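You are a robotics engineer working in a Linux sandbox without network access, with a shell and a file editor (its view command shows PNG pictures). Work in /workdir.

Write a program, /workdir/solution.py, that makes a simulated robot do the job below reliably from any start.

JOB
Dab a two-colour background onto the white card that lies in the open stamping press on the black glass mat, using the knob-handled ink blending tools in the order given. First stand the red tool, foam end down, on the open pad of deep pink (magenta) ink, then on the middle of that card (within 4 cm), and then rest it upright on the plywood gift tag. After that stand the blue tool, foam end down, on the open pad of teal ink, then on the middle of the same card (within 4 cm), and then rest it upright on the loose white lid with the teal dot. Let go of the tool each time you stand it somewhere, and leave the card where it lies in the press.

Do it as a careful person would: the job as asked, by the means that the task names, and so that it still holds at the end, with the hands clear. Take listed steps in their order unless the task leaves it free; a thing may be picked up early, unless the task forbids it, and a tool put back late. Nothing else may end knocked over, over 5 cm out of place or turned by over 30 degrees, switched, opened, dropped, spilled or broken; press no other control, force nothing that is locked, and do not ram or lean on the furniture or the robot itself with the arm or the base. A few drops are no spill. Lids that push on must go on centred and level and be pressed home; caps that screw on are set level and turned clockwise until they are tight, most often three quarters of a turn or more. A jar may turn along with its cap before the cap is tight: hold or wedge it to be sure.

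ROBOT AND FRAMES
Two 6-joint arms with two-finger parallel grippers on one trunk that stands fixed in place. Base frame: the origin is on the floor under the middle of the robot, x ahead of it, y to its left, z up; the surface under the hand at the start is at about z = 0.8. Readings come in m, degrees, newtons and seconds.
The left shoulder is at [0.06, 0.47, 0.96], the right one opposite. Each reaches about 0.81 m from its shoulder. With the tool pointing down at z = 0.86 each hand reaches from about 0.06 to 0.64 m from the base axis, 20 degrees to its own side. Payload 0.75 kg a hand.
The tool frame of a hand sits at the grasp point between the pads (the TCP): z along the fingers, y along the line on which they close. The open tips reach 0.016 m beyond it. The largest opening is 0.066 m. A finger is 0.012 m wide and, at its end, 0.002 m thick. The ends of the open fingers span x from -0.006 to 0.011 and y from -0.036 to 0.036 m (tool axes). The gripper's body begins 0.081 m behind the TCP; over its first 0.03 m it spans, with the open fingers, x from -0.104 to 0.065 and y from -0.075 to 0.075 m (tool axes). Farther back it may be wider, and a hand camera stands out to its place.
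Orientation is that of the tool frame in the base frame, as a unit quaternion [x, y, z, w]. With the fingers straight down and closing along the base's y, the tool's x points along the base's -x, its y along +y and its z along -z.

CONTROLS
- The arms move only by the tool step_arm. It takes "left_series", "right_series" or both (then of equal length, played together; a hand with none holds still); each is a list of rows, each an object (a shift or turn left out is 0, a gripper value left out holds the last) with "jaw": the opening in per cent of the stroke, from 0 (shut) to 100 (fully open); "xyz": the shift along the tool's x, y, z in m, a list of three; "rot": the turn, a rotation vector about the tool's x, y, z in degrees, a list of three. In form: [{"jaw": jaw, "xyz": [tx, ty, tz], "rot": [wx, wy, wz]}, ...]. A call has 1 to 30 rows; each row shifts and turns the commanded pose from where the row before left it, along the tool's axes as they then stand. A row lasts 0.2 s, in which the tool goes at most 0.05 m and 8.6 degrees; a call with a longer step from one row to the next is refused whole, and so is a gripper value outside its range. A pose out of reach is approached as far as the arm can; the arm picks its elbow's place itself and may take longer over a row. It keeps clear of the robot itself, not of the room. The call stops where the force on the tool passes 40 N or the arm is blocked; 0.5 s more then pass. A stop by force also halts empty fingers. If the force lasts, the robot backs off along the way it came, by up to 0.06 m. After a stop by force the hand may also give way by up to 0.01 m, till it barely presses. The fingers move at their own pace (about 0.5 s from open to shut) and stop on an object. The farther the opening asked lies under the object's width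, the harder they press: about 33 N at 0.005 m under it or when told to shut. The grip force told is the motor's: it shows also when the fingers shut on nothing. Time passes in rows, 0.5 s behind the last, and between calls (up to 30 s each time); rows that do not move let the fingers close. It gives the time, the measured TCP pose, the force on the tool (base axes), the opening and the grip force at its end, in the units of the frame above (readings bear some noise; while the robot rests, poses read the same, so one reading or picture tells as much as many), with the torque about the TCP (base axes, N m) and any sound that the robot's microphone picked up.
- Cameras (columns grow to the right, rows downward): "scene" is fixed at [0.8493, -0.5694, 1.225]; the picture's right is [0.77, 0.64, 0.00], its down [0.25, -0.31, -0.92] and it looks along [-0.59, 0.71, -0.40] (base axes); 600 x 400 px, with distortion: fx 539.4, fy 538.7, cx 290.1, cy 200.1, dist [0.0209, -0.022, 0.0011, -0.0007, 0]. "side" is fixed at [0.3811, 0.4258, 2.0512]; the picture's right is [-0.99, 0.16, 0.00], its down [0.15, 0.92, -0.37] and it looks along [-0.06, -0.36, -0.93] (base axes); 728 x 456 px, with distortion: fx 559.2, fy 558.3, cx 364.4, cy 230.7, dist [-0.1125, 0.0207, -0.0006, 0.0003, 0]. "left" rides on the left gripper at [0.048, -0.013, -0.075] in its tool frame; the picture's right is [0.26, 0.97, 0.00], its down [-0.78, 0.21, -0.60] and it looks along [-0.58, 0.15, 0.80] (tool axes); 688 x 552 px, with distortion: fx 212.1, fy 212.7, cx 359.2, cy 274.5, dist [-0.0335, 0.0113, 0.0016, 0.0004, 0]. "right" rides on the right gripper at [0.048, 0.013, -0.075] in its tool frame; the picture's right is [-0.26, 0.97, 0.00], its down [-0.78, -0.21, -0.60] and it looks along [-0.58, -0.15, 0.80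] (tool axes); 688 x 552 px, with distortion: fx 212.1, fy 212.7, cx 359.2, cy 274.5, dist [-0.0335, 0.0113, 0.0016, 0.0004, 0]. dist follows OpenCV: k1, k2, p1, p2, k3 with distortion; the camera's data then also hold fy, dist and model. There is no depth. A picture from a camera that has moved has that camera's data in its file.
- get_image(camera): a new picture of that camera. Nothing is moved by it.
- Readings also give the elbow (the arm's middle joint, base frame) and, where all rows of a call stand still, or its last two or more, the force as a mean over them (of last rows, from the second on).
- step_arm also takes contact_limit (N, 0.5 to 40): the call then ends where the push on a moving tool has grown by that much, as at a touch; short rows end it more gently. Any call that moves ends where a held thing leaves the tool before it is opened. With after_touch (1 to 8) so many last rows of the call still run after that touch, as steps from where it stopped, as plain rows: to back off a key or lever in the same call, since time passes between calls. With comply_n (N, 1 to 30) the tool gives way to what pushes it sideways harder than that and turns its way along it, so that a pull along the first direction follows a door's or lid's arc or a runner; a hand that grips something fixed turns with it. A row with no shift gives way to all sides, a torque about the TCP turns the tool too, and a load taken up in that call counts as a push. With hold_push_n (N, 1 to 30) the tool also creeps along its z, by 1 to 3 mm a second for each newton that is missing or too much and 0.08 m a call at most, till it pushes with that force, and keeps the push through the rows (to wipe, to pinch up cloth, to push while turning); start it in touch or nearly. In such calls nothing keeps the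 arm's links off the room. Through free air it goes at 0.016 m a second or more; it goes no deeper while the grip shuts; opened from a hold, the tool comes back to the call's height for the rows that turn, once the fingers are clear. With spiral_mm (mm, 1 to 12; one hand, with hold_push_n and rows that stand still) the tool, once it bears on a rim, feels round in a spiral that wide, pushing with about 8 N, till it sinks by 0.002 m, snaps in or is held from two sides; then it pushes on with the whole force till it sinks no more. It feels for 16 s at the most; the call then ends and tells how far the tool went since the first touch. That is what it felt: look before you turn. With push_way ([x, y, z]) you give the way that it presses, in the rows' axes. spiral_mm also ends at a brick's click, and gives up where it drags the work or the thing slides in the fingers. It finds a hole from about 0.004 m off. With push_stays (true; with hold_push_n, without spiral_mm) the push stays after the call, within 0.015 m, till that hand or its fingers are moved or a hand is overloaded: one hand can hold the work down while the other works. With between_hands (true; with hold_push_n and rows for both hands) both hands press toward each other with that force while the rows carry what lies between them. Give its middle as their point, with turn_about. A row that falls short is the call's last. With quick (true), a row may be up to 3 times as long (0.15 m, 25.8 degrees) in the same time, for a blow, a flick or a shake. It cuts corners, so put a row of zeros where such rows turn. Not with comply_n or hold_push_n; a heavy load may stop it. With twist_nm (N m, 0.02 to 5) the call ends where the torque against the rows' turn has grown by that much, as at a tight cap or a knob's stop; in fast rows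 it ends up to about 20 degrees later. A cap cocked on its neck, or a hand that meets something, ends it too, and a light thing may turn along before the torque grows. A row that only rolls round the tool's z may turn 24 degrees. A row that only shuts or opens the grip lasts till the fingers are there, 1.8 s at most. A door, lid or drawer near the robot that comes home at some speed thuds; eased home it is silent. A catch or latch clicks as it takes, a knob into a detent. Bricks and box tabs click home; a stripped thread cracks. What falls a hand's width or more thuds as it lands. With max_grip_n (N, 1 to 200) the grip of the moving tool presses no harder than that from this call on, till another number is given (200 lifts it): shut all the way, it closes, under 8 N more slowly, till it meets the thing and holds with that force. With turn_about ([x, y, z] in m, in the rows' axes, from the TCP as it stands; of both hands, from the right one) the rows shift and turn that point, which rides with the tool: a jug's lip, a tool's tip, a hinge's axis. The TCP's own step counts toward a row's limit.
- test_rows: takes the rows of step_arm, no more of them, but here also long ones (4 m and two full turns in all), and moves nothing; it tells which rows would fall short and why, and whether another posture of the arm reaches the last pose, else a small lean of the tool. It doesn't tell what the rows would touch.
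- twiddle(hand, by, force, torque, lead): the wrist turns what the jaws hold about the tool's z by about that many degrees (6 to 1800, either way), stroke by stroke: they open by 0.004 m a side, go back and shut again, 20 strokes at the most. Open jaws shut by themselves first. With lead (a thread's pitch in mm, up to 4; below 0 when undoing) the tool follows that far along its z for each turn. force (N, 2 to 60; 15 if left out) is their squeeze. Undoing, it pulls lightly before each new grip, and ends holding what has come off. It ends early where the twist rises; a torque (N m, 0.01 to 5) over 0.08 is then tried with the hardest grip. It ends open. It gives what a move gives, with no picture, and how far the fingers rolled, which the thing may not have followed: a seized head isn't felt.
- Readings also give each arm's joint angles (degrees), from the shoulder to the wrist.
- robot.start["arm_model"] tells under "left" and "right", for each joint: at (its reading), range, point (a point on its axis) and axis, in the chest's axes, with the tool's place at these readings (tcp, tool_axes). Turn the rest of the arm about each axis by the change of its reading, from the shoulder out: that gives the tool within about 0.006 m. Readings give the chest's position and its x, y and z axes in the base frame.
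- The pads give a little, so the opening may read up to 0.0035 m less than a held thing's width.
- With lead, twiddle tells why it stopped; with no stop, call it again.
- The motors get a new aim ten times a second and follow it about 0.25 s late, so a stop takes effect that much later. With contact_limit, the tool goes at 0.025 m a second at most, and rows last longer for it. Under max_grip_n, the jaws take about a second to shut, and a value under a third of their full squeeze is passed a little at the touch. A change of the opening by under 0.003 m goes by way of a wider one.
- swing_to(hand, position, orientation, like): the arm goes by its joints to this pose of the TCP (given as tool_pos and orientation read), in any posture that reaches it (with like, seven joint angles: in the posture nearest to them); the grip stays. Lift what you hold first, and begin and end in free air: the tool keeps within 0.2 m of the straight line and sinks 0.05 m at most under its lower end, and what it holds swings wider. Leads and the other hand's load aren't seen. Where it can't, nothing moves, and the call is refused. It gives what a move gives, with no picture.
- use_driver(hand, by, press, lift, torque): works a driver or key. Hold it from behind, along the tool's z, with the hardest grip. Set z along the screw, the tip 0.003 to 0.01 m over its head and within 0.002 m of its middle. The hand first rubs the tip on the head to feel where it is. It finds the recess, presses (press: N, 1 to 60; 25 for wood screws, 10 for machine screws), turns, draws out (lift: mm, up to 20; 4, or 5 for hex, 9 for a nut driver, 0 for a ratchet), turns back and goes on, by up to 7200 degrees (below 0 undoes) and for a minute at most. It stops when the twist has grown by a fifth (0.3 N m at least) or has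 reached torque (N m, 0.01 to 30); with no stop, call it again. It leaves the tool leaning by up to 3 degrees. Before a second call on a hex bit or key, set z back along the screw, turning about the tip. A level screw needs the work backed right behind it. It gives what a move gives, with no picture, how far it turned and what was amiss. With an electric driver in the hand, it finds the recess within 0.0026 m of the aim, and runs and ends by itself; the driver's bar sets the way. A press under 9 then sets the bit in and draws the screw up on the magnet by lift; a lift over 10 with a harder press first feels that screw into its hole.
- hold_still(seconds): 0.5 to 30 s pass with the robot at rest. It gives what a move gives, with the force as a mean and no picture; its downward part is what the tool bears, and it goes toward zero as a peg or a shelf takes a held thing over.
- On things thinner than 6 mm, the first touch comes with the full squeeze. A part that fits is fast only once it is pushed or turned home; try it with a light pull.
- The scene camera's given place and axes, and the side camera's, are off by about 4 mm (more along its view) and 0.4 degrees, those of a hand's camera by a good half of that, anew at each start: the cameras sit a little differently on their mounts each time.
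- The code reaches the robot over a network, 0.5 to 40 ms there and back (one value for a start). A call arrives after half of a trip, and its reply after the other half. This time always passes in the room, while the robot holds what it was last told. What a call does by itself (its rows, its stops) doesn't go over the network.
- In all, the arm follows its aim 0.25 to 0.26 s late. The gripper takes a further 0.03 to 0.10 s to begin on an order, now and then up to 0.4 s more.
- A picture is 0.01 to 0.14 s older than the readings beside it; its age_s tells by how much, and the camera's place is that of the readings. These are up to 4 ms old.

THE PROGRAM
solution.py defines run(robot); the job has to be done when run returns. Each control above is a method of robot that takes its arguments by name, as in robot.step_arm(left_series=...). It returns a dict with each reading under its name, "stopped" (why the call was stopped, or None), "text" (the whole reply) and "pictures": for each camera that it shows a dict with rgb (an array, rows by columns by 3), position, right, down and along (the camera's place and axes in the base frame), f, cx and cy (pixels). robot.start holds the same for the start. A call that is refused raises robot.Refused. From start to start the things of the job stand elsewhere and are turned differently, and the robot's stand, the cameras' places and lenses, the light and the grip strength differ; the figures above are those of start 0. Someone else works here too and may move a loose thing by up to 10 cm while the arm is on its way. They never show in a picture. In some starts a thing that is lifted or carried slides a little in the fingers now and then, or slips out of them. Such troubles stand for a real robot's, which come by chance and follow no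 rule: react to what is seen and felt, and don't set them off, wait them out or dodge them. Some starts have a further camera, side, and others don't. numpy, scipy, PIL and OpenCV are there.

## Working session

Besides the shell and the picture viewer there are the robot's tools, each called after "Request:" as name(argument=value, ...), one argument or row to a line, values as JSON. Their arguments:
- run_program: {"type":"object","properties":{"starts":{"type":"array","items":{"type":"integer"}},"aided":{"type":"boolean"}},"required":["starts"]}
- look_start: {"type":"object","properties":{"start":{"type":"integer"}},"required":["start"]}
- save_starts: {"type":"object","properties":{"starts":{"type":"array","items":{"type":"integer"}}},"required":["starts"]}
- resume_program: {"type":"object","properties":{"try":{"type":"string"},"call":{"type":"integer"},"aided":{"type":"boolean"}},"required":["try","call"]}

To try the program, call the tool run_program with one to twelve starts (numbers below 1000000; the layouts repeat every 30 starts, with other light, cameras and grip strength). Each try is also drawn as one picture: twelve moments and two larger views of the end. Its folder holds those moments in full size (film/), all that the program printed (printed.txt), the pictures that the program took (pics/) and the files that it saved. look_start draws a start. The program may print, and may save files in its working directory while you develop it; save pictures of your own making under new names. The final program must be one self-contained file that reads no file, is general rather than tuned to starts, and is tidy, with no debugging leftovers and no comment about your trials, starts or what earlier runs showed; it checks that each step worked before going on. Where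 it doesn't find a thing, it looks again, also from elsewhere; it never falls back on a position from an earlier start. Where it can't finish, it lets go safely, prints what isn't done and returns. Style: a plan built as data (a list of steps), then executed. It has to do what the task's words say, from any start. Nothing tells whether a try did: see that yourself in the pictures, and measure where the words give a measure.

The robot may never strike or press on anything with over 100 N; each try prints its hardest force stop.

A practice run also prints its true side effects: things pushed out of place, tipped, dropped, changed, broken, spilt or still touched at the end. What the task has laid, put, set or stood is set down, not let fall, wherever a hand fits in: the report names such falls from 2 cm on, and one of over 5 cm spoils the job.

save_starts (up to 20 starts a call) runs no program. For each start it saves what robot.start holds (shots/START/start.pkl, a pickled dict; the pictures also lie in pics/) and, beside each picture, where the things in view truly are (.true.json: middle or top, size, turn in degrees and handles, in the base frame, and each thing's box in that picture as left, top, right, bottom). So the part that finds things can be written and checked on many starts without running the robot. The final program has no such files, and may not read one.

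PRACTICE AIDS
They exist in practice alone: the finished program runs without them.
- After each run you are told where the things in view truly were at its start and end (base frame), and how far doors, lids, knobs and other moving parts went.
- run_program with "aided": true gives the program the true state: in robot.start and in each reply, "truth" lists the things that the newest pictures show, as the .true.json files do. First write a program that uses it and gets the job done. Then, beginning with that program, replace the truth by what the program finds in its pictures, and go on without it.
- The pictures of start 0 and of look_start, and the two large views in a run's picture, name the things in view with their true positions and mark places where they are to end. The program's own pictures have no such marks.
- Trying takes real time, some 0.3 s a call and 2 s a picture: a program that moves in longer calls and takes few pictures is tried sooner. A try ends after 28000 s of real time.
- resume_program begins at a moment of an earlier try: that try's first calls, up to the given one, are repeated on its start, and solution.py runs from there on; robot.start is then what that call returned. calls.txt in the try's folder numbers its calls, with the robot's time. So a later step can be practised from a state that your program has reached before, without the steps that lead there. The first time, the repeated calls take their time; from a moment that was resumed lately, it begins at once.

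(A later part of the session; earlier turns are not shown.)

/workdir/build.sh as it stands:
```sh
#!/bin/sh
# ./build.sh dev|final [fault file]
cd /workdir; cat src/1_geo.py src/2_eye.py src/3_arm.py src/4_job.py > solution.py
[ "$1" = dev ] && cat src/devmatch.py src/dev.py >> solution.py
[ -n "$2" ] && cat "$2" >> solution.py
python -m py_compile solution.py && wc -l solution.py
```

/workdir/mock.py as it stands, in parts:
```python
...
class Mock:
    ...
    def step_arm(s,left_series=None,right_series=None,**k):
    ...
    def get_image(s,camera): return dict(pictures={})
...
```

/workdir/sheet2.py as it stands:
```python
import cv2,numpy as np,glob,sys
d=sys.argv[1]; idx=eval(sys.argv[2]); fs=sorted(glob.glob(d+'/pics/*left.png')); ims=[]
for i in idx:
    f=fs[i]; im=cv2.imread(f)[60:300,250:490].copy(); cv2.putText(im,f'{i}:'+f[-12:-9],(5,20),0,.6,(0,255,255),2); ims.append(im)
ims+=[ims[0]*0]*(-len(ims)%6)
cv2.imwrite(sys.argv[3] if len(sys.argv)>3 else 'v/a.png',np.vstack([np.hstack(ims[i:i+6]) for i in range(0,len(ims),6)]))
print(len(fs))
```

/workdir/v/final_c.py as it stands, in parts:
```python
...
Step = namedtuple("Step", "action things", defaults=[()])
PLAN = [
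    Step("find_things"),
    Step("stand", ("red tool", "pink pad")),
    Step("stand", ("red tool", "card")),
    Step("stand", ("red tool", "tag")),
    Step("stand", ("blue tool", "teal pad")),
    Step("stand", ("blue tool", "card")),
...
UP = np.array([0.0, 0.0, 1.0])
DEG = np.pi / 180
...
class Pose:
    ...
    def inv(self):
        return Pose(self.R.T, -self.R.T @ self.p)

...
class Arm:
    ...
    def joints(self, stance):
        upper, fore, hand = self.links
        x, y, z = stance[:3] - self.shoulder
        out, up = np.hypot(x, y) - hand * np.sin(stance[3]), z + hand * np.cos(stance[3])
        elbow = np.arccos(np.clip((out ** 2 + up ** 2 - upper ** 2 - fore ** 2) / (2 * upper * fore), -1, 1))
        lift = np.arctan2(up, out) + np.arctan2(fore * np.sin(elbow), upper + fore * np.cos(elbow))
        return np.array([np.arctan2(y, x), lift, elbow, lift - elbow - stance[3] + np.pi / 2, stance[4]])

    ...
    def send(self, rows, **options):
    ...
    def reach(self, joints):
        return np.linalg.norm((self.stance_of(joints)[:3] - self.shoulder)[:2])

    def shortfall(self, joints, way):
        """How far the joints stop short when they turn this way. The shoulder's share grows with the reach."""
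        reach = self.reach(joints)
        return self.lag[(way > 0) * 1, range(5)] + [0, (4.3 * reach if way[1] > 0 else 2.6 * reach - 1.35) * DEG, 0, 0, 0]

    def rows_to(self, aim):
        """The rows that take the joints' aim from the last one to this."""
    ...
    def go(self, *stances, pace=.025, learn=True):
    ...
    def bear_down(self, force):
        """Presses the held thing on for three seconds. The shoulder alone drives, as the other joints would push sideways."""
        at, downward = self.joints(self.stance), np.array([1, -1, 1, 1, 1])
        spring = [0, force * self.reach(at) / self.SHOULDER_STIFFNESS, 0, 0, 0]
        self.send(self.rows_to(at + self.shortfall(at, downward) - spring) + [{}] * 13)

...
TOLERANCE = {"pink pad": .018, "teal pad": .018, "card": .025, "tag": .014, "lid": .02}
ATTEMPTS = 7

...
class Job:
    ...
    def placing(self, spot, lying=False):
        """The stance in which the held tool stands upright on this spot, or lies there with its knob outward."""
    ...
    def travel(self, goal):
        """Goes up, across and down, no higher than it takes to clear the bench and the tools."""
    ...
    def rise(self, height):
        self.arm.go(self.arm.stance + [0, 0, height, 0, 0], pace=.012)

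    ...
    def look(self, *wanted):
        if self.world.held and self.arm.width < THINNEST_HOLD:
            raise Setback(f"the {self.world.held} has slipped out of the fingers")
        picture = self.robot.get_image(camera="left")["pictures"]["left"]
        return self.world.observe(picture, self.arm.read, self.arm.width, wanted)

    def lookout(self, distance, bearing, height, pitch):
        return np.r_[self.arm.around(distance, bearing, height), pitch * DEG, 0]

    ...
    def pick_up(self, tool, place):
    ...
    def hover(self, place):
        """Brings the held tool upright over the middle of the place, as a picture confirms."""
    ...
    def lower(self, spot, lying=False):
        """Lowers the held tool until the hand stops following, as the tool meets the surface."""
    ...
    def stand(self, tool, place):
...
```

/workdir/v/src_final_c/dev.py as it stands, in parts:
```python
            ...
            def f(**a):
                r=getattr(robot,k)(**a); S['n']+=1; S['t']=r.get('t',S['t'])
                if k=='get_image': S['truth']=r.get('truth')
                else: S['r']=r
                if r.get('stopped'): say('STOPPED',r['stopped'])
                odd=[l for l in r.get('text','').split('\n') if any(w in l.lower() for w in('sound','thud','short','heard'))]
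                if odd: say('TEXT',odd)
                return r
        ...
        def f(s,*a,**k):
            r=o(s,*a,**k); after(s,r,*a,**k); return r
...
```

View /workdir/v/a.png

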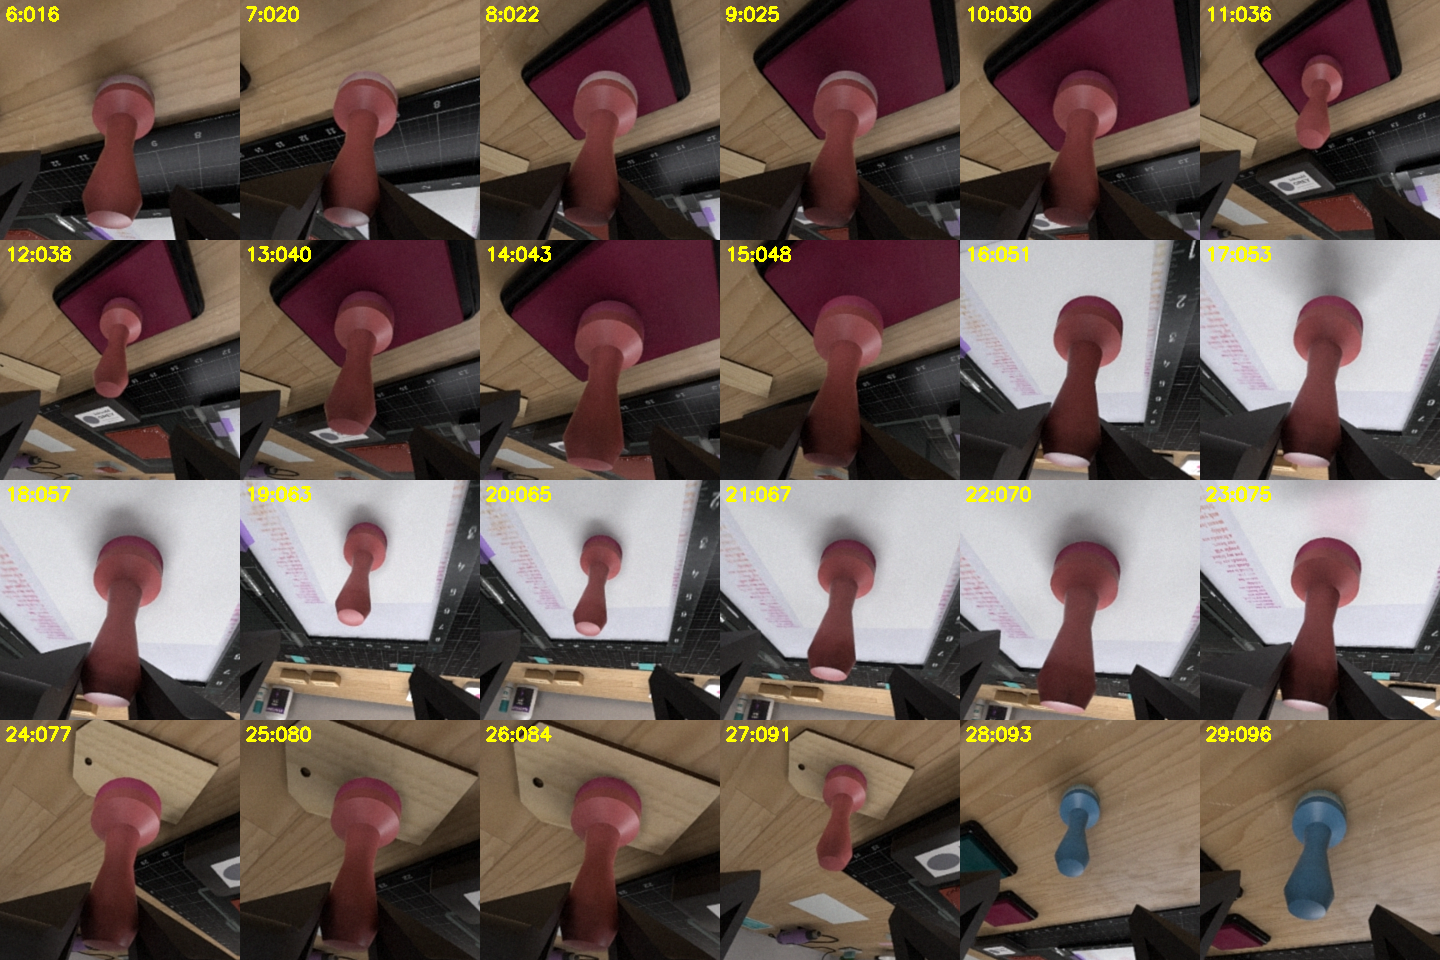

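```bash
cd /workdir
for d in runs/037* runs/038* runs/035*; do echo $d; grep -B1 -A2 "bear_down" $d/trace.txt | grep -v '^--' | grep -v look | cut -c1-190; done | head -120
```

```text
runs/037_start10
[ 37  49.8] jaws (50, 42, 35, 0) 0.0195 33.2 jump [ 0.4 -0.8  0.4] F [-8.6, 13.0, 1.7]
[ 38  53.2] bear_down (7,) 0.0195 33.4 jump [ 0.2 -0.3 -0.3] F [-4.5, 3.8, 11.4]
[ 39  54.9] go [0.418, 0.07, 0.897] [46.3  2.3] err [-3.   0.  -2.2] [-0.4 -0. ] e 98 F [-3.2, 2.0, -10.8] w 0.0195
[ 87 116.8] jaws (50, 42, 35, 0) 0.0198 33.0 jump [ 0.9 -0.5  0.5] F [-16.4, 5.9, 2.5]
[ 88 120.1] bear_down (7,) 0.0198 32.8 jump [-0.9 -3.7 -0.8] F [-9.9, 2.8, 10.2]
[ 89 122.0] go [0.666, 0.217, 0.888] [29.1  6.4] err [-0.5 -0.3 -1.1] [-0.2  0. ] e 40 F [-4.7, 0.9, -8.5] w 0.0198
[132 177.3] jaws (50, 42, 35, 0) 0.0198 33.3 jump [ 1.5 -2.2  1.5] F [-3.7, 6.8, 4.4]
[133 180.6] bear_down (7,) 0.0198 33.3 jump [ 0.3  0.4 -0.8] F [-2.6, 2.2, 10.4]
[134 182.4] go [0.276, 0.098, 0.896] [31.2  4.7] err [-1.5  1.  -0.7] [-0.2  0.1] e 111 F [-0.7, 2.8, -11.6] w 0.0198
[154 206.6] jaws (50, 42, 35, 0) 0.0195 33.0 jump [ 0.2 -0.4  0.2] F [-20.3, 7.9, 1.0]
[155 209.9] bear_down (7,) 0.0195 33.3 jump [-0.5 -2.6 -1. ] F [-15.3, 4.6, 7.6]
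[156 211.8] go [0.677, 0.221, 0.888] [31.7  5.7] err [-0.2 -0.2 -0.7] [0.2 0.2] e 40 F [-4.3, 2.2, -8.7] w 0.0195
runs/037_start18
[ 34  47.7] jaws (50, 42, 35, 0) 0.02 32.8 jump [ 0.9  0.6 -0.1] F [-7.7, 11.3, 2.2]
[ 35  51.0] bear_down (7,) 0.02 32.7 jump [ 0.2 -0.1 -0.3] F [2.1, -3.5, 10.6]
[ 36  53.0] go [0.488, -0.044, 0.903] [54.4 -4.6] err [-0.8  0.  -0.7] [-0.1 -0.2] e 65 F [-0.7, -0.7, -8.5] w 0.02
[ 57  79.9] jaws (50, 42, 35, 0) 0.02 33.0 jump [ 0.5 -0.3 -0.8] F [-9.7, 3.7, 5.1]
[ 58  83.2] bear_down (7,) 0.02 32.5 jump [ 0.4 -0.5 -0.6] F [-8.1, 2.1, 11.0]
[ 59  85.2] go [0.722, 0.177, 0.895] [64.5 -4.2] err [-0.4 -2.1  1.3] [ 0.1 -0.2] e 52 F [1.5, -1.6, -8.1] w 0.02
[102 142.9] jaws (50, 42, 35, 0) 0.02 33.3 jump [ 2.1 -0.2  0.1] F [-2.0, 5.2, 6.3]
[103 146.2] bear_down (7,) 0.02 33.1 jump [-0.4 -0.6 -0.1] F [-4.4, 2.2, 9.9]
[104 148.0] go [0.356, 0.104, 0.904] [57.  -4.3] err [-1.4  1.9 -3.3] [-0.8  0. ] e 119 F [1.1, 1.3, -11.6] w 0.02
[125 174.4] jaws (50, 42, 35, 0) 0.0203 32.8 jump [ 0.5 -0.1 -0.9] F [-11.3, 3.8, 3.3]
[126 177.7] bear_down (7,) 0.0203 33.1 jump [ 1.8  1.9 -0.4] F [-2.2, 2.8, 11.4]
[127 179.6] go [0.724, 0.187, 0.894] [49.7 -3.3] err [ 0.7 -0.7  1.6] [0.4 0.1] e 38 F [-0.4, 1.4, -8.9] w 0.02
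runs/037_start20
[ 36  51.1] jaws (50, 42, 35, 0) 0.0198 32.8 jump [ 0.2 -0.8  0.8] F [-5.4, 5.3, 3.9]
[ 37  54.5] bear_down (7,) 0.0198 33.1 jump [ 0.1 -0.6 -0.7] F [-7.2, 4.1, 8.8]
[ 38  56.2] go [0.493, 0.058, 0.896] [52.5 -0.8] err [ 0.9 -0.3 -0.4] [-0.2 -0.3] e 86 F [1.5, -0.6, -9.9] w 0.0198
[ 63  87.6] jaws (50, 42, 35, 0) 0.0198 33.3 jump [0.7 0.6 0.1] F [-11.0, 5.7, 3.6]
[ 64  90.9] bear_down (7,) 0.0198 33.3 jump [ 1.  -1.3 -0.5] F [-8.2, 1.4, 8.9]
[ 65  92.9] go [0.73, 0.187, 0.886] [57.5  0.6] err [ 0.7  0.4 -1.8] [ 0.3 -0.1] e 45 F [-0.2, 0.2, -9.4] w 0.0198
[108 151.8] jaws (50, 42, 35, 0) 0.0198 32.9 jump [ 0.1 -0.8 -0.4] F [-7.2, 6.5, 6.3]
[109 155.1] bear_down (7,) 0.0196 32.9 jump [ 1.   0.8 -0.7] F [0.0, 2.3, 11.2]
[110 156.8] go [0.336, 0.085, 0.891] [58.6  1.1] err [-0.8 -0.2  0.2] [-0.2 -0.4] e 119 F [0.7, 2.0, -11.9] w 0.0196
[131 185.4] jaws (50, 42, 35, 0) 0.0198 32.8 jump [ 0.3 -1.   1. ] F [-21.8, 8.8, 2.6]
[132 188.7] bear_down (7,) 0.0198 32.7 jump [ 1.1  1.6 -0.6] F [-9.7, 4.8, 11.4]
[133 190.7] go [0.73, 0.19, 0.887] [50.   0.1] err [-1.3 -0.6 -1.5] [-0.3 -0.2] e 36 F [0.7, -0.1, -8.9] w 0.0198
runs/037_start5
[ 34  46.2] jaws (50, 42, 35, 0) 0.0196 33.2 jump [ 1.4 -0.8  0.9] F [-9.1, 9.6, 1.4]
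[ 35  49.5] bear_down (7,) 0.0196 33.0 jump [ 0.3  0.3 -0.6] F [-3.5, 1.6, 11.4]
[ 36  51.2] go [0.419, 0.106, 0.898] [29.1  2.6] err [-1.5  1.3 -1.6] [-0.6  0.1] e 90 F [-1.7, 3.2, -9.4] w 0.0196
[ 56  76.5] jaws (50, 42, 35, 0) 0.0196 32.5 jump [0.9 0.  0.7] F [-13.5, 6.2, 2.5]
[ 57  79.8] bear_down (7,) 0.0196 32.7 jump [ 0.3  1.2 -0.7] F [-5.0, 1.7, 11.5]
[ 58  81.5] go [0.679, 0.23, 0.888] [51.4  2. ] err [-0.4  0.2  0.8] [ 0.1 -0.2] e 65 F [-1.4, 1.5, -9.3] w 0.0196
[121 167.0] jaws (50, 42, 35, 0) 0.0197 33.0 jump [2.6 0.3 0.5] F [-7.3, 11.5, 0.3]
[122 170.3] bear_down (7,) 0.0197 32.8 jump [ 0.   0.2 -0.8] F [0.9, -1.3, 9.0]
[123 172.0] go [0.291, 0.139, 0.898] [31.1  2.5] err [-0.3 -0.6  1. ] [ 0.1 -0.2] e 116 F [0.5, 2.3, -10.7] w 0.0197
[143 196.0] jaws (50, 42, 35, 0) 0.0196 32.4 jump [1.7 0.  0.9] F [12.1, -4.6, 4.6]
[144 199.3] bear_down (7,) 0.0196 32.4 jump [ 0.5 -0.1 -0.9] F [-0.4, 0.7, 10.6]
[145 201.1] go [0.675, 0.229, 0.889] [30.1  3. ] err [-1.6 -0.4 -5.5] [-0.7 -0.2] e 40 F [-4.1, 0.9, -9.2] w 0.0196
runs/038_start20
[ 34  45.4] jaws (50, 42, 35, 0) 0.02 32.8 jump [ 1.5 -1.2  0.3] F [-13.6, 12.6, 0.3]
[ 35  48.8] bear_down (7,) 0.02 33.1 jump [ 0.4  0.4 -0.2] F [-7.5, 5.6, 8.9]
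[ 36  50.7] go [0.493, 0.065, 0.899] [26.7 -0.7] err [-0.1  0.2  0.4] [-0.2 -0.2] e 63 F [2.5, -1.5, -8.9] w 0.02
[ 78 112.7] jaws (50, 42, 35, 0) 0.02 33.5 jump [-0.7 -1.8 -1.8] F [-6.3, 2.4, 5.2]
[ 79 116.0] bear_down (7,) 0.02 33.0 jump [-1.2 -2.4 -1. ] F [-2.0, -1.1, 12.0]
[ 80 117.9] go [0.724, 0.183, 0.884] [74.9  0.7] err [-0.6 -0.8  1. ] [ 0.3 -0.1] e 58 F [19.8, -7.8, -10.3] w 0.02
runs/035_start10
[ 35  48.6] jaws (50, 42, 35, 0) 0.0198 32.6 jump [ 0.3 -1.2 -0.1] F [-10.2, 11.3, 0.8]
[ 36  50.9] bear_down (5,) 0.0198 33.2 jump [ 0.1  0.  -0.3] F [-3.4, 3.1, 8.3]
[ 37  52.6] go [0.417, 0.073, 0.896] [43.7  2.9] err [-0.5 -0.8  0.8] [-0.2 -0.1] e 96 F [-1.2, 2.5, -9.9] w 0.0198
[ 60  80.5] jaws (50, 42, 35, 0) 0.0198 33.4 jump [ 0.6 -0.7  0.3] F [-14.8, 7.3, 2.4]
[ 61  82.8] bear_down (5,) 0.0198 33.2 jump [ 1.2  2.4 -0.5] F [-19.5, 8.7, 7.2]
[ 62  84.8] go [0.668, 0.23, 0.89] [28.9  6.8] err [-1.1 -0.7 -2.4] [-0.5 -0.1] e 41 F [-3.5, 1.4, -9.6] w 0.0198
[105 140.4] jaws (50, 42, 35, 0) 0.0195 32.9 jump [ 1.1 -1.2  0.7] F [-4.4, 9.3, 2.0]
[106 142.8] bear_down (5,) 0.0195 33.0 jump [ 0.3  0.1 -0.3] F [0.2, -1.2, 10.1]
[107 144.5] go [0.277, 0.097, 0.895] [28.5  5.7] err [-1.4  0.9 -2.3] [-0.2 -0.1] e 109 F [0.1, 2.2, -11.2] w 0.0195
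[127 169.6] jaws (50, 42, 35, 0) 0.0202 32.7 jump [ 0.5 -0.7  0.6] F [0.1, 0.6, 3.4]
[128 171.9] bear_down (5,) 0.0202 32.8 jump [ 0.8  1.8 -0.8] F [-8.4, 4.9, 7.3]
[129 173.7] go [0.674, 0.227, 0.89] [29.2  7.3] err [-1.1 -0.5 -2.2] [-0.3 -0.3] e 38 F [3.2, -1.7, -8.3] w 0.0202
runs/035_start12
[ 40  55.5] jaws (50, 42, 35, 0) 0.0199 32.9 jump [ 0.7 -1.1  0.6] F [-8.5, 8.8, 1.7]
[ 41  57.9] bear_down (5,) 0.0199 33.7 jump [ 0.5 -0.8  0. ] F [-3.3, 4.1, 9.3]
[ 42  59.6] go [0.426, -0.006, 0.902] [37.  -2.9] err [ 0.3 -0.6 -1.3] [ 0.1 -0. ] e 72 F [1.9, -2.4, -8.8] w 0.0199
[ 62  86.1] jaws (50, 42, 35, 0) 0.0193 33.1 jump [ 0.6 -1.3  0.2] F [-8.7, 3.3, 5.5]
[ 63  88.5] bear_down (5,) 0.0193 32.6 jump [ 0.  -0.3 -0.5] F [-9.8, 3.5, 10.5]
[ 64  90.4] go [0.678, 0.189, 0.893] [70.   0.4] err [-0.2  0.2  5. ] [0.4 0.1] e 72 F [14.8, -6.6, -8.7] w 0.0193
[131 183.3] jaws (50, 42, 35, 0) 0.0196 33.1 jump [ 0.4 -1.1  0.4] F [-5.6, 8.2, 2.3]
[132 185.7] bear_down (5,) 0.0193 33.1 jump [ 1.3  1.6 -0.8] F [-3.2, 3.9, 6.5]
[133 187.4] go [0.279, 0.053, 0.901] [39.3 -1.2] err [-0.7  0.  -2.5] [-0.5 -0.4] e 108 F [-0.4, -1.8, -11.0] w 0.0193
[153 212.9] jaws (50, 42, 35, 0) 0.0196 32.7 jump [0.7 0.3 0.4] F [-6.6, 3.1, 3.3]
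[154 215.3] bear_down (5,) 0.0196 32.7 jump [ 1.6  0.9 -1.1] F [-4.6, 1.5, 8.5]
[155 217.2] go [0.68, 0.186, 0.891] [34.8 -1.9] err [-0.3 -0.6 -2.2] [-0.1 -0.1] e 36 F [1.1, -1.1, -8.5] w 0.0196
runs/035_start18
[ 34  48.9] jaws (50, 42, 35, 0) 0.0198 33.0 jump [-0.6 -1.3 -0.8] F [-10.9, 12.7, 1.7]
[ 35  51.2] bear_down (5,) 0.0198 32.8 jump [ 0.3  0.3 -0.3] F [-3.2, 2.4, 8.2]
[ 36  52.9] go [0.487, -0.047, 0.902] [53.7 -4.3] err [-0.6 -0.6  0.4] [-0.2 -0.2] e 64 F [0.8, 0.8, -9.5] w 0.0198
[ 57  79.9] jaws (50, 42, 35, 0) 0.02 33.6 jump [ 1.2 -1.1  0.6] F [-3.8, 2.2, 4.5]
[ 58  82.2] bear_down (5,) 0.02 32.8 jump [-0.7 -1.3 -2.2] F [-12.0, 3.7, 7.6]
[ 59  84.2] go [0.722, 0.174, 0.895] [67.1 -4.8] err [ 0.  -0.7  1.5] [ 0.4 -0.1] e 54 F [18.6, -9.3, -8.0] w 0.02
[102 143.8] jaws (50, 42, 35, 0) 0.02 33.2 jump [-0.9 -1.4  0.2] F [-6.6, 6.8, 6.4]
[103 146.2] bear_down (5,) 0.02 33.2 jump [ 0.4  0.  -0.2] F [0.9, -0.8, 9.4]
[104 147.9] go [0.353, 0.106, 0.904] [59.6 -4.4] err [-0.5  0.5 -2. ] [-0.4  0.1] e 121 F [-0.1, 2.0, -11.6] w 0.02
[125 174.6] jaws (50, 42, 35, 0) 0.02 33.1 jump [ 0.3 -0.4 -0.3] F [-11.6, 3.3, 4.3]
[126 176.9] bear_down (5,) 0.02 33.2 jump [-0.1 -0.3 -0.5] F [-7.5, 3.0, 10.7]
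[127 178.9] go [0.728, 0.184, 0.895] [52.  -3.9] err [ 0.4 -0.6 -0.2] [-0.3 -0.1] e 37 F [0.1, 0.6, -8.6] w 0.02
runs/035_start20
[ 36  51.1] jaws (50, 42, 35, 0) 0.0198 33.3 jump [ 0.  -1.2  0.9] F [-6.6, 6.2, 4.7]
[ 37  53.5] bear_down (5,) 0.0196 32.9 jump [-0.5 -0.7 -0.6] F [-8.0, 6.6, 7.5]
[ 38  55.2] go [0.491, 0.06, 0.895] [51.9 -0.5] err [ 0.5 -0.1 -0.3] [-0.1 -0.4] e 86 F [0.4, 1.6, -9.4] w 0.0196
[ 59  82.0] jaws (50, 42, 35, 0) 0.0198 33.1 jump [0.8 1.5 0.2] F [-14.8, 5.6, 2.6]
[ 60  84.3] bear_down (5,) 0.0198 32.8 jump [ 0.7 -0.4 -0.9] F [-0.7, -1.2, 9.3]
[ 61  86.3] go [0.726, 0.187, 0.887] [52.5  0.6] err [-0.5 -0.5 -2. ] [ 0.1 -0.2] e 42 F [-0.3, -0.9, -9.7] w 0.0198
[106 148.8] jaws (50, 42, 35, 0) 0.02 33.2 jump [ 0.2 -0.3  0. ] F [-5.7, 8.5, 3.2]
[107 151.1] bear_down (5,) 0.02 32.8 jump [ 0.7  0.1 -0.3] F [-0.9, -1.2, 12.1]
[108 152.9] go [0.336, 0.083, 0.895] [57.1  0.8] err [-1.4 -1.8  1.7] [-0.   0.2] e 118 F [-0.6, 1.4, -12.0] w 0.02
[128 180.3] jaws (50, 42, 35, 0) 0.0198 33.3 jump [ 0.  -0.8 -0.5] F [-12.0, 3.9, 2.6]
[129 182.6] bear_down (5,) 0.0198 32.6 jump [-0.9 -2.1 -0.9] F [2.1, -2.3, 10.8]
[130 184.6] go [0.726, 0.186, 0.885] [49.3  0.2] err [ 0.7 -0.3  2.4] [-0.3  0.1] e 35 F [1.3, 1.5, -8.2] w 0.0198
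```

```bash
cd /workdir; ls runs | grep -E '^03[0-2]|^034|^023'; for d in runs/031* runs/032* runs/034*; do echo "== $d"; wc -l $d/solution.py; tail -30 $d/solution.py | cut -c1-220; cat $d/printed.txt | head -20; done
```

```text
023_start31266
030_start239840
030_start26418
031_start239840
032_start26418
034_start18
== runs/031_start239840
10 runs/031_start239840/solution.py
import numpy as np
from scipy.spatial.transform import Rotation
def run(robot):
    def say(tag,r):
        t=robot.get_image(camera='left').get('truth') or []
        print(tag,r['left_tool_pos'],r['left_contact_force'],[(x['centre'],x.get('tilt')) for x in t if 'blend' in x['name'] and x['centre'][0]>.6])
    r=robot.step_arm(left_series=[{}]*3); say('at',r)
    down=Rotation.from_quat(r['left_orientation']).inv().apply([0,0,-1])
    r=robot.step_arm(left_series=[{'xyz':(down*.002).tolist()}]*4+[{}]*10); say('pressed',r)
    r=robot.step_arm(left_series=[{'xyz':(-down*.008).tolist()}]*14); say('up',r)
at [0.7241, 0.1892, 0.8602] [1.3, -0.3, 5.1] [([0.717, 0.18, 0.846], 1)]
pressed [0.7233, 0.1865, 0.859] [-7.5, 1.8, 6.7] [([0.716, 0.177, 0.845], 1)]
up [0.7207, 0.1882, 0.9264] [0.3, -1.9, -7.8] [([0.713, 0.181, 0.913], 2)]
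== runs/032_start26418
10 runs/032_start26418/solution.py
import numpy as np
from scipy.spatial.transform import Rotation
def run(robot):
    def say(tag,r):
        t=robot.get_image(camera='left').get('truth') or []
        print(tag,r['left_tool_pos'],r['left_contact_force'],[(x['centre'],x.get('tilt')) for x in t if 'blend' in x['name'] and x['centre'][0]>.6])
    r=robot.step_arm(left_series=[{}]*3); say('at',r)
    down=Rotation.from_quat(r['left_orientation']).inv().apply([0,0,-1])
    r=robot.step_arm(left_series=[{'xyz':(down*.002).tolist()}]*4+[{}]*10); say('pressed',r)
    r=robot.step_arm(left_series=[{'xyz':(-down*.008).tolist()}]*14); say('up',r)
at [0.7236, 0.1771, 0.8651] [0.2, 0.3, 5.0] [([0.717, 0.182, 0.846], 1)]
pressed [0.7248, 0.1769, 0.8638] [-11.1, 4.1, 7.3] [([0.718, 0.182, 0.845], 0)]
up [0.7216, 0.1784, 0.9301] [-0.7, -0.4, -9.1] [([0.714, 0.184, 0.911], 3)]
== runs/034_start18
1099 runs/034_start18/solution.py
        def f(A,*g,o=getattr(Arm,n),n=n,**k):
            b=A.read.p; o(A,*g,**k); say(n,g,A.width,S['r']['left_grasp_force'],'jump',(A.read.p-b)*1000,'F',S['r']['left_contact_force'])
        setattr(Arm,n,f)
    inject(robot,say,S)
    try: _run(P())
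    except Exception: say(_tb.format_exc()); print('CRASH',_tb.format_exc()[-60:])
    _pk.dump(EV,open('events.pkl','wb'))


def inject(robot,say,S):
    o=Arm.send; D=[]
    def send(A,rows,**k):
        o(A,rows,**k)
        if A.name=='left' and A.aim is not None:
            D.append((A.aim.copy(),A.joints(A.stance),S['r']['left_contact_force'],S['r']['left_ft_torque'],A.read.p,A.read.R,A.links,A.shoulder))
            _pk.dump(D,open('stiff.pkl','wb'))
    Arm.send=send
    def find(J):
        right = Arm(J.robot, "right")
        right.swing(np.r_[right.shoulder + [.2, -.03, .14], 0, 0])
        A=J.arm; A.swing(J.lookout(*LOOKOUTS[0]))
        rng=np.random.default_rng(0)
        for k in range(8):
            base=J.lookout(rng.uniform(.42,.62),rng.uniform(-60,-25),1.0,rng.uniform(35,65))
            A.go(base)
            for j in range(4):
                A.go(A.stance_of(A.joints(base)+rng.choice([-1,1],5)*[1,2,2,3,3]*DEG))
                A.send([{}]*3)
    Job.find_things=find
    del PLAN[1:]
```

```bash
cd /workdir; python3 inks.py 028 033 035 018 016 020 | cut -c1-130; grep -E "PRESS|SPOT" runs/029*/trace.txt | cut -c1-150; ls runs/029*/ | head -5; ls runs/029*/pics | tail -3
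```

```text
016_start21       [0.04 0.06]  pink pad -0.3/4.4 card -0.6/3.9  | teal pad -0.8/3.4 card 1.3/3.8
016_start22       [0.15 0.49]  pink pad -0.8/3.5 card 2.7/3.1  | teal pad -1.1/3.7 card 3.4/1.4/5.2
016_start24       [0.04 0.44]  pink pad -2.0/3.2 card -4.5/1.8/4.9  | teal pad 0.2/2.7/6.4 card -1.9/2.9/6.7
016_start25       [0.33 0.35]  pink pad -0.3/3.4 card -3.3/4.9  | teal pad -0.1/2.8/6.7 card -0.9/6.0
016_start26       [0.41 0.27]  pink pad -1.1/3.4 card -1.7/2.8/6.3  | teal pad 1.2/3.0/7.2 card -0.6/7.7
016_start27       [0.4  0.41]  pink pad -0.8/3.3 card -0.1/2.4/6.1  | teal pad 0.3/3.5 card -0.6/2.9/6.4
016_start28       [0.16 0.23]  pink pad 2.4/3.2 card -1.4/3.0  | teal pad 0.6/3.2 card 0.7/4.3
016_start29       [0.45 0.66]  pink pad 0.7/2.9/6.6 card 0.6/1.7/5.9  | teal pad -1.1/3.1 card -2.2/1.4/5.4
018_start1187     [0.16 0.25]  pink pad -1.0/2.8/6.3 card -4.8/3.5  | teal pad -1.7/3.9 card -1.1/6.3
018_start136      [0.13 0.22]  pink pad -1.9/2.6/6.7 card -5.2/4.0  | teal pad -0.7/2.6/6.0 card -1.6/3.6
018_start259      [0.17 0.14]  pink pad -0.9/2.4/5.9 card 0.7/6.5  | teal pad -0.9/4.3 card 1.9/1.6/5.0
018_start345678   [0.18 0.19]  pink pad -1.8/4.1 card -2.3/2.7/5.8  | teal pad 0.5/2.9/6.3 card 2.7/2.5/6.3
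018_start41       [0.16 0.24]  pink pad -1.1/4.0 card -1.0/3.1  | teal pad -0.6/2.7/6.5 card -1.1/6.7
018_start4444     [0.2  0.17]  pink pad -0.3/4.0 card -0.8/3.5  | teal pad -0.6/4.6 card -1.2/5.9
018_start512      [0.18 0.08]  pink pad -0.9/2.8/6.8 card -1.8/3.1  | teal pad 0.1/3.3 card -4.3/4.1
018_start73       [0.14 0.47]  pink pad -0.6/2.8/6.5 card -4.5/1.9/5.7  | teal pad 0.1/2.7/6.6 card -3.1/2.1/5.5
018_start777001   [0.21 0.06]  pink pad -0.8/3.4 card 0.1/2.4/6.2  | teal pad -0.5/2.9/6.9 card 0.2/2.4/6.1
018_start90210    [0.33 0.36]  pink pad 0.0/3.7 card 1.1/2.5/6.2  | teal pad 0.5/2.7/6.8 card 2.1/5.5
020_start128      [0.3  0.26]  pink pad 1.3/3.9 card 0.5/2.3/6.2  | teal pad 0.6/4.2 card -1.1/5.6
020_start161      [0.31 0.2 ]  pink pad -0.6/3.5 card -0.7/2.9/6.6  | teal pad 0.7/2.4/6.3 card -0.6/7.3
020_start194      [0.5  0.32]  pink pad 0.3/4.0 card -3.0/2.0/5.5  | teal pad 0.4/2.4/6.4 card 0.6/2.6/6.1
020_start227      [0.13 0.37]  pink pad -0.9/3.3 card -2.6/3.4  | teal pad -0.9/4.3 card -1.2/5.6
020_start2600     [0.33 0.68]  pink pad 1.2/3.6 card -1.7/2.8/6.2  | teal pad -0.7/2.9/6.6 card 1.8/3.0/6.3
020_start2933     [0.35 0.19]  pink pad -0.2/2.7/6.5 card 1.7/3.0/7.0  | teal pad -0.0/4.4 card 1.4/5.7
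020_start31266    [1.14 0.19]  pink pad -0.1/2.8/6.6 card 3.4/2.7/6.3  | teal pad card
020_start47599    [0.5  0.25]  pink pad -1.8/2.0/5.8 card -0.6/2.9/6.3  | teal pad -0.6/4.3 card -2.9/5.3
020_start583932   [0.38 0.28]  pink pad -0.2/3.9 card -0.8/5.1  | teal pad -1.1/2.8/6.7 card 1.3/6.1
020_start62       [0.25 0.19]  pink pad -1.1/2.5/6.3 card -0.9/5.2  | teal pad 0.1/3.4 card -1.6/5.5
020_start920265   [0.18 0.17]  pink pad -0.4/3.5 card -4.1/3.8  | teal pad 0.5/3.6 card -2.4/5.2
020_start95       [0.18 0.13]  pink pad -0.3/3.6 card -2.4/4.2  | teal pad -0.3/3.6 card -1.0/3.8
028_start118811   [0.59 0.37]  pink pad card  | teal pad card
028_start15023    [0.54 0.51]  pink pad card  | teal pad card
028_start239840   [0.59 0.07]  pink pad card  | teal pad card
028_start26418    [0.46 0.06]  pink pad card  | teal pad card
028_start404209   [0.25 0.41]  pink pad card  | teal pad card
028_start553014   [0.33 0.56]  pink pad card  | teal pad card
028_start60306    [0.26 0.41]  pink pad card  | teal pad card
028_start672345   [0.34 0.45]  pink pad card  | teal pad card
028_start71402    [0.49 0.58]  pink pad card  | teal pad card
028_start81732    [0.32 0.26]  pink pad card  | teal pad card
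028_start884427   [1.03 1.37]  pink pad card  | teal pad card
028_start930577   [0.75 1.14]  pink pad card  | teal pad card
033_start10       [0.96 1.33]  pink pad 0.5/1.9/5.8 card 0.2/2.1/6.4  | teal pad 0.1/2.4/6.1 card -0.4/4.4
033_start12       [0.39 0.57]  pink pad -1.5/3.1 card -0.1/4.0  | teal pad 0.5/2.8/6.5 card -0.9/3.2
033_start18       [1.12 1.33]  pink pad 2.7/3.6 card 0.4/2.3/6.6  | teal pad 0.1/3.3 card 3.5
033_start20       [1.11 1.38]  pink pad -2.0/3.9 card -1.1/3.3  | teal pad 0.5/3.4 card 1.5/2.3/6.2
035_start10       [1.2  1.03]  pink pad -0.2/2.0/5.9 card -1.5/1.5/5.4  | teal pad -0.5/2.8/6.7 card -3.2/4.4
035_start12       [0.55 0.57]  pink pad -2.7/3.7 card -2.6/3.6  | teal pad -1.6/2.2/6.3 card -0.3/2.9/6.7
035_start18       [1.06 1.3 ]  pink pad 3.4/3.4 card -1.3/2.2/6.7  | teal pad -0.5/2.9/6.9 card -0.5/2.0/5.9
035_start20       [1.27 0.91]  pink pad 3.6/3.8 card -0.7/2.5/6.1  | teal pad -0.5/2.9/6.8 card 1.0/3.1
[ 26  39.5] PRESS 12 2 stall 10.1 F [1.4, -4.1, 6.5] [0.2, -2.2, 13.7]
[ 32  47.6] SPOT 0
[ 37  56.3] PRESS 2 2 stall 4.5 F [-15.3, 6.7, 3.6] [-9.7, 4.4, 4.6]
[ 48  73.0] PRESS 12 2 stall 11.9 F [0.5, -1.3, 6.8] [-1.0, 2.9, 11.8]
[ 54  81.0] SPOT 1
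[ 59  89.3] PRESS 4 2 stall 2.9 F [4.4, -1.5, 5.7] [-4.2, 3.5, 7.7]
[ 70 106.5] PRESS 12 2 stall 11.8 F [3.4, -3.1, 5.7] [3.0, -3.0, 12.6]
[ 76 114.4] SPOT 2
[ 81 122.6] PRESS 7 2 stall 5.5 F [2.0, -0.9, 6.0] [-0.9, 0.1, 8.3]
[ 92 139.8] PRESS 12 2 stall 11.5 F [-9.8, 10.5, 3.3] [2.5, -3.1, 12.5]
[ 98 147.9] SPOT 3
[103 157.2] PRESS 10 2 stall 9.6 F [-24.4, 10.6, 2.2] [-12.3, 4.1, 9.2]
[114 174.9] PRESS 12 2 stall 12.1 F [0.7, 1.1, 6.0] [1.8, -2.5, 11.5]
[120 183.1] SPOT 4
[125 191.9] PRESS 15 2 stall 14.3 F [2.0, -0.2, 5.5] [3.8, -3.3, 11.5]
[136 208.3] PRESS 12 2 stall 11.9 F [1.8, -0.7, 5.9] [-1.2, 1.6, 12.7]
[142 216.2] SPOT 5
[146 222.3] PRESS 15 0 stall 13.2 F [4.1, -2.8, 4.6] [-6.3, 2.1, 11.0]
[174 261.0] SPOT 6
[179 269.8] PRESS 12 2 stall 10.5 F [2.0, -1.8, 5.4] [-2.3, -0.1, 8.6]
[190 286.7] PRESS 1 1 stall 0.6 F [0.3, 3.3, 5.6] [0.6, -1.3, 6.3]
[196 295.4] SPOT 7
[201 304.0] PRESS 12 2 stall 11.5 F [-31.3, 14.7, -0.9] [-22.4, 8.6, 5.8]
calls.txt
events.pkl
film
film.png
ov_004.jpg
235_left.png
241_left.json
241_left.png
```

```bash
cd /workdir; cat > solution.py <<'E'
import numpy as np
from scipy.spatial.transform import Rotation
def run(robot):
    def say(tag,r):
        t=robot.get_image(camera='left').get('truth') or []
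        print(tag,r['left_tool_pos'],r['left_contact_force'],r['left_ft_torque'],[(x['name'][:9],x['centre'],x.get('tilt')) for x in t if ('blend' in x['name'] and x['centre'][0]>.6) or 'card panel' in x['name']])
    s=robot.start; print('start',s['left_tool_pos'],s['left_contact_force'],s['left_joint angles'],s['left_width'],s['left_grasp_force'])
    r=robot.step_arm(left_series=[{}]*3); say('at',r)
    down=Rotation.from_quat(r['left_orientation']).inv().apply([0,0,-1])
    r=robot.step_arm(left_series=[{}]*15); say('3s more',r)
    r=robot.step_arm(left_series=[{'xyz':(-down*.008).tolist()}]*8); say('up',r)
    r=robot.step_arm(left_series=[{'xyz':(down*.008).tolist()}]*6+[{'xyz':(down*.004).tolist()}]*4+[{}]*13); say('again',r)
    r=robot.step_arm(left_series=[{'xyz':(-down*.008).tolist()}]*8); say('up',r)
E
```

```text
(no output)
```

Request:
resume_program(
  try="039_start543376",
  call=60,
  aided=true,
)

```text
start 543376: the program ran to its end; ended at 96 s after 10 calls; force stops 0; side effects: dauber is still touched; picture: runs/040_start543376/film.png
truly, at the start (base frame, m): ink blending tool middle [0.471, 0.173, 0.835], turned -86.0 degrees; pink ink pad middle [0.412, 0.051, 0.809], turned -2.0 degrees; card panel middle [0.667, 0.184, 0.81], its own corners [[0.596, 0.237, 0.81], [0.598, 0.128, 0.81], [0.739, 0.131, 0.81], [0.737, 0.24, 0.81]], 100% lying open; plywood gift tag middle [0.427, -0.121, 0.801], turned 30.0 degrees; ink blending tool middle [0.307, 0.25, 0.835], turned 99.0 degrees; teal ink pad middle [0.308, 0.098, 0.809], turned 174.0 degrees; teal ink pad lid middle [0.3, -0.08, 0.806], turned -90.0 degrees; grey ink pad lid middle [0.529, -0.072, 0.82], turned 2.0 degrees; grey ink pad middle [0.529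, -0.072, 0.814], turned 2.0 degrees; lilac ink pad middle [0.659, 0.346, 0.814], turned -105.0 degrees; masking tape strip middle [0.642, 0.076, 0.813], turned -90.0 degrees; stamping press middle [0.698, 0.16, 0.812], turned -90.0 degrees; scrap paper sheet middle [0.698, 0.162, 0.809], its own corners [[0.589, 0.244, 0.809], [0.59, 0.079, 0.809], [0.807, 0.08, 0.809], [0.806, 0.246, 0.809]], 100% lying open; glass craft mat middle [0.708, 0.106, 0.802], turned -90.0 degrees
truly, at the end (base frame, m): ink blending tool middle [0.663, 0.189, 0.854], turned -71.0 degrees; pink ink pad middle [0.412, 0.051, 0.809], turned -2.0 degrees; card panel middle [0.667, 0.185, 0.81], its own corners [[0.596, 0.238, 0.81], [0.597, 0.129, 0.81], [0.738, 0.131, 0.81], [0.737, 0.24, 0.81]], 100% lying open; plywood gift tag middle [0.427, -0.121, 0.801], turned 30.0 degrees; ink blending tool middle [0.307, 0.25, 0.835], turned 99.0 degrees; teal ink pad middle [0.308, 0.098, 0.809], turned 174.0 degrees; teal ink pad lid middle [0.3, -0.08, 0.806], turned -90.0 degrees; scrap paper sheet middle [0.698, 0.163, 0.809], its own corners [[0.589, 0.245, 0.809], [0.59, 0.079, 0.809], [0.807, 0.08, 0.809], [0.806, 0.246, 0.809]], 100% lying open; stamping press middle [0.698, 0.16, 0.812], turned -90.0 degrees; glass craft mat middle [0.708, 0.107, 0.802], turned -90.0 degrees; masking tape strip middle [0.642, 0.076, 0.813], turned -90.0 degrees; lilac ink pad middle [0.659, 0.346, 0.814], turned -105.0 degrees; lilac ink pad lid middle [0.778, 0.355, 0.811], turned -91.0 degrees; bar magnet middle [0.897, 0.22, 0.807], turned -86.0 degrees; stamping press lid middle [0.699, -0.046, 0.812], turned to 181.0 degrees (shut 0.0, open 181.0); foam pad middle [0.699, -0.055, 0.807], its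 own corners [[0.586, 0.023, 0.807], [0.594, -0.143, 0.806], [0.812, -0.132, 0.807], [0.804, 0.033, 0.807]], 100% lying open
truly, parts that move: stamping press lid turns from 0 (shut) to 181 (open) degrees: 181 at the start, 181 to 181 on the way, 181 at the end
start [0.6762, 0.1818, 0.8656] [7.5, -3.5, 13.9] [25.1, 49.5, 0.0, 58.0, -0.1, 32.9, -1.7] 0.0196 33.1
at [0.6762, 0.1818, 0.8656] [6.3, -4.2, 14.1] [0.16, 0.43, 0.03] [('ink blend', [0.672, 0.184, 0.845], 0), ('card pane', [0.667, 0.184, 0.81], None)]
3s more [0.6762, 0.1819, 0.8655] [4.7, -3.0, 12.8] [0.13, 0.36, 0.03] [('ink blend', [0.672, 0.184, 0.845], 0), ('card pane', [0.667, 0.184, 0.81], None)]
up [0.6676, 0.186, 0.8757] [-6.0, 3.0, -8.8] [-0.2, -0.31, 0.01] [('ink blend', [0.665, 0.187, 0.856], 3), ('card pane', [0.667, 0.184, 0.81], None)]
again [0.6762, 0.1821, 0.8652] [7.1, -2.7, 14.1] [0.12, 0.46, 0.03] [('ink blend', [0.672, 0.184, 0.845], 2), ('card pane', [0.667, 0.185, 0.81], None)]
up [0.6675, 0.1864, 0.8738] [-4.4, 1.9, -8.2] [-0.19, -0.34, 0.01] [('ink blend', [0.663, 0.189, 0.854], 1), ('card pane', [0.667, 0.185, 0.81], None)]
```

```bash
cd /workdir; cp v/final_c.py solution.py; python3 sheet2.py runs/040_start543376 "range(-5,0)" v/a.png; ls runs/040_start543376/pics | tail
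```

```text
5
076_left.json
076_left.png
078_left.json
078_left.png
081_left.json
081_left.png
084_left.json
084_left.png
086_left.json
086_left.png
```

View /workdir/v/a.png

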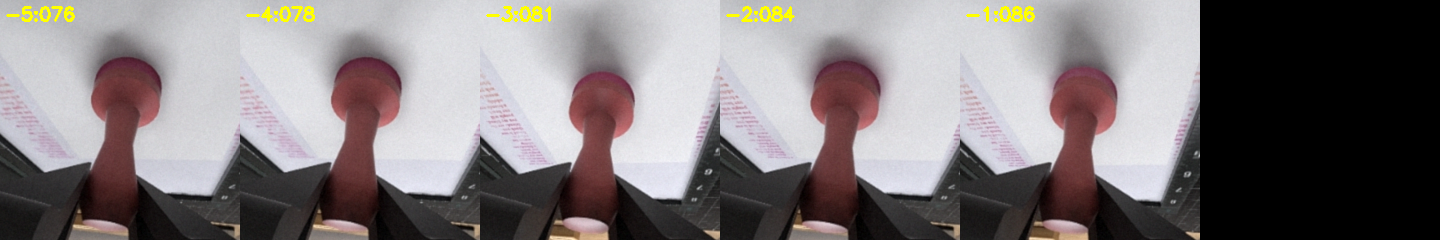

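```bash
cd /workdir
cat > src/fault_ink2.py <<'E'


def inject(robot,say,S):
    def aim(A,at,force,extra=0):
        return at+A.shortfall(at,np.array([1,-1,1,1,1]))-[0,force*A.reach(at)/A.SHOULDER_STIFFNESS,0,0,0]+extra
    def rep(tag): r=S['r']; say('   ',tag,np.round(r['left_tool_pos'],4).tolist(),r['left_contact_force'])
    def static(J,force,secs):
        A=J.arm; at=A.joints(A.stance); A.send(A.rows_to(aim(A,at,force))); rep('in'); A.send([{}]*int(secs*5)); rep('held')
    def taps(J,force,n):
        A=J.arm; st=A.stance.copy(); at=A.joints(st)
        for k in range(n):
            A.send(A.rows_to(aim(A,at,force))+[{}]*2); rep('tap')
            if k<n-1: A.go(st+[0,0,.004,0,0],pace=.004,learn=False); A.go(st-[0,0,.002,0,0],pace=.002,learn=False)
    def wiggle(J,force,joint,deg):
        A=J.arm; at=A.joints(A.stance); rows=A.rows_to(aim(A,at,force))+[{}]
        for s in (.5,1,.5,0,-.5,-1,-.5,0)*2: rows+=A.rows_to(aim(A,at,force,np.eye(5)[joint]*s*deg*DEG))
        A.send(rows); rep('wiggled')
    def exp(J):
        spots=[(x,y) for y in (.035,0,-.035) for x in (-.051,-.017,.017,.051)]; k=0; base=None
        cases=[(static,7,3),(static,3,3),(taps,5,3),(wiggle,5,0,.5),(wiggle,5,4,3),(static,12,3)]
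        for tool,pad,rest in (('red tool','pink pad','tag'),('blue tool','teal pad','lid')):
            J.pick_up(tool,'card')
            for f,*a in cases:
                J.hover(pad); J.lower(J.world.spot(pad)); J.arm.bear_down(7); J.rise(.025)
                J.hover('card')
                if base is None: base=J.world['card'].inv()(J.world.spot('card'))
                spot=J.world['card'](base)+[*spots[k],0]; say('SPOT',k,f.__name__,a,spot*1000); k+=1
                J.travel(J.placing(spot+.014*UP)); J.look(); J.lower(spot); rep('lowered'); f(J,*a); J.look(); J.rise(.025); J.look()
            J.stand(tool,rest)
        J.travel(J.lookout(.56,-24,.98,20)); J.look()
    Job.exp=exp; PLAN[1:-1]=[Step('exp')]; globals()['ATTEMPTS']=1
E
./build.sh dev src/fault_ink2.py
```

```text
1111 solution.py
```

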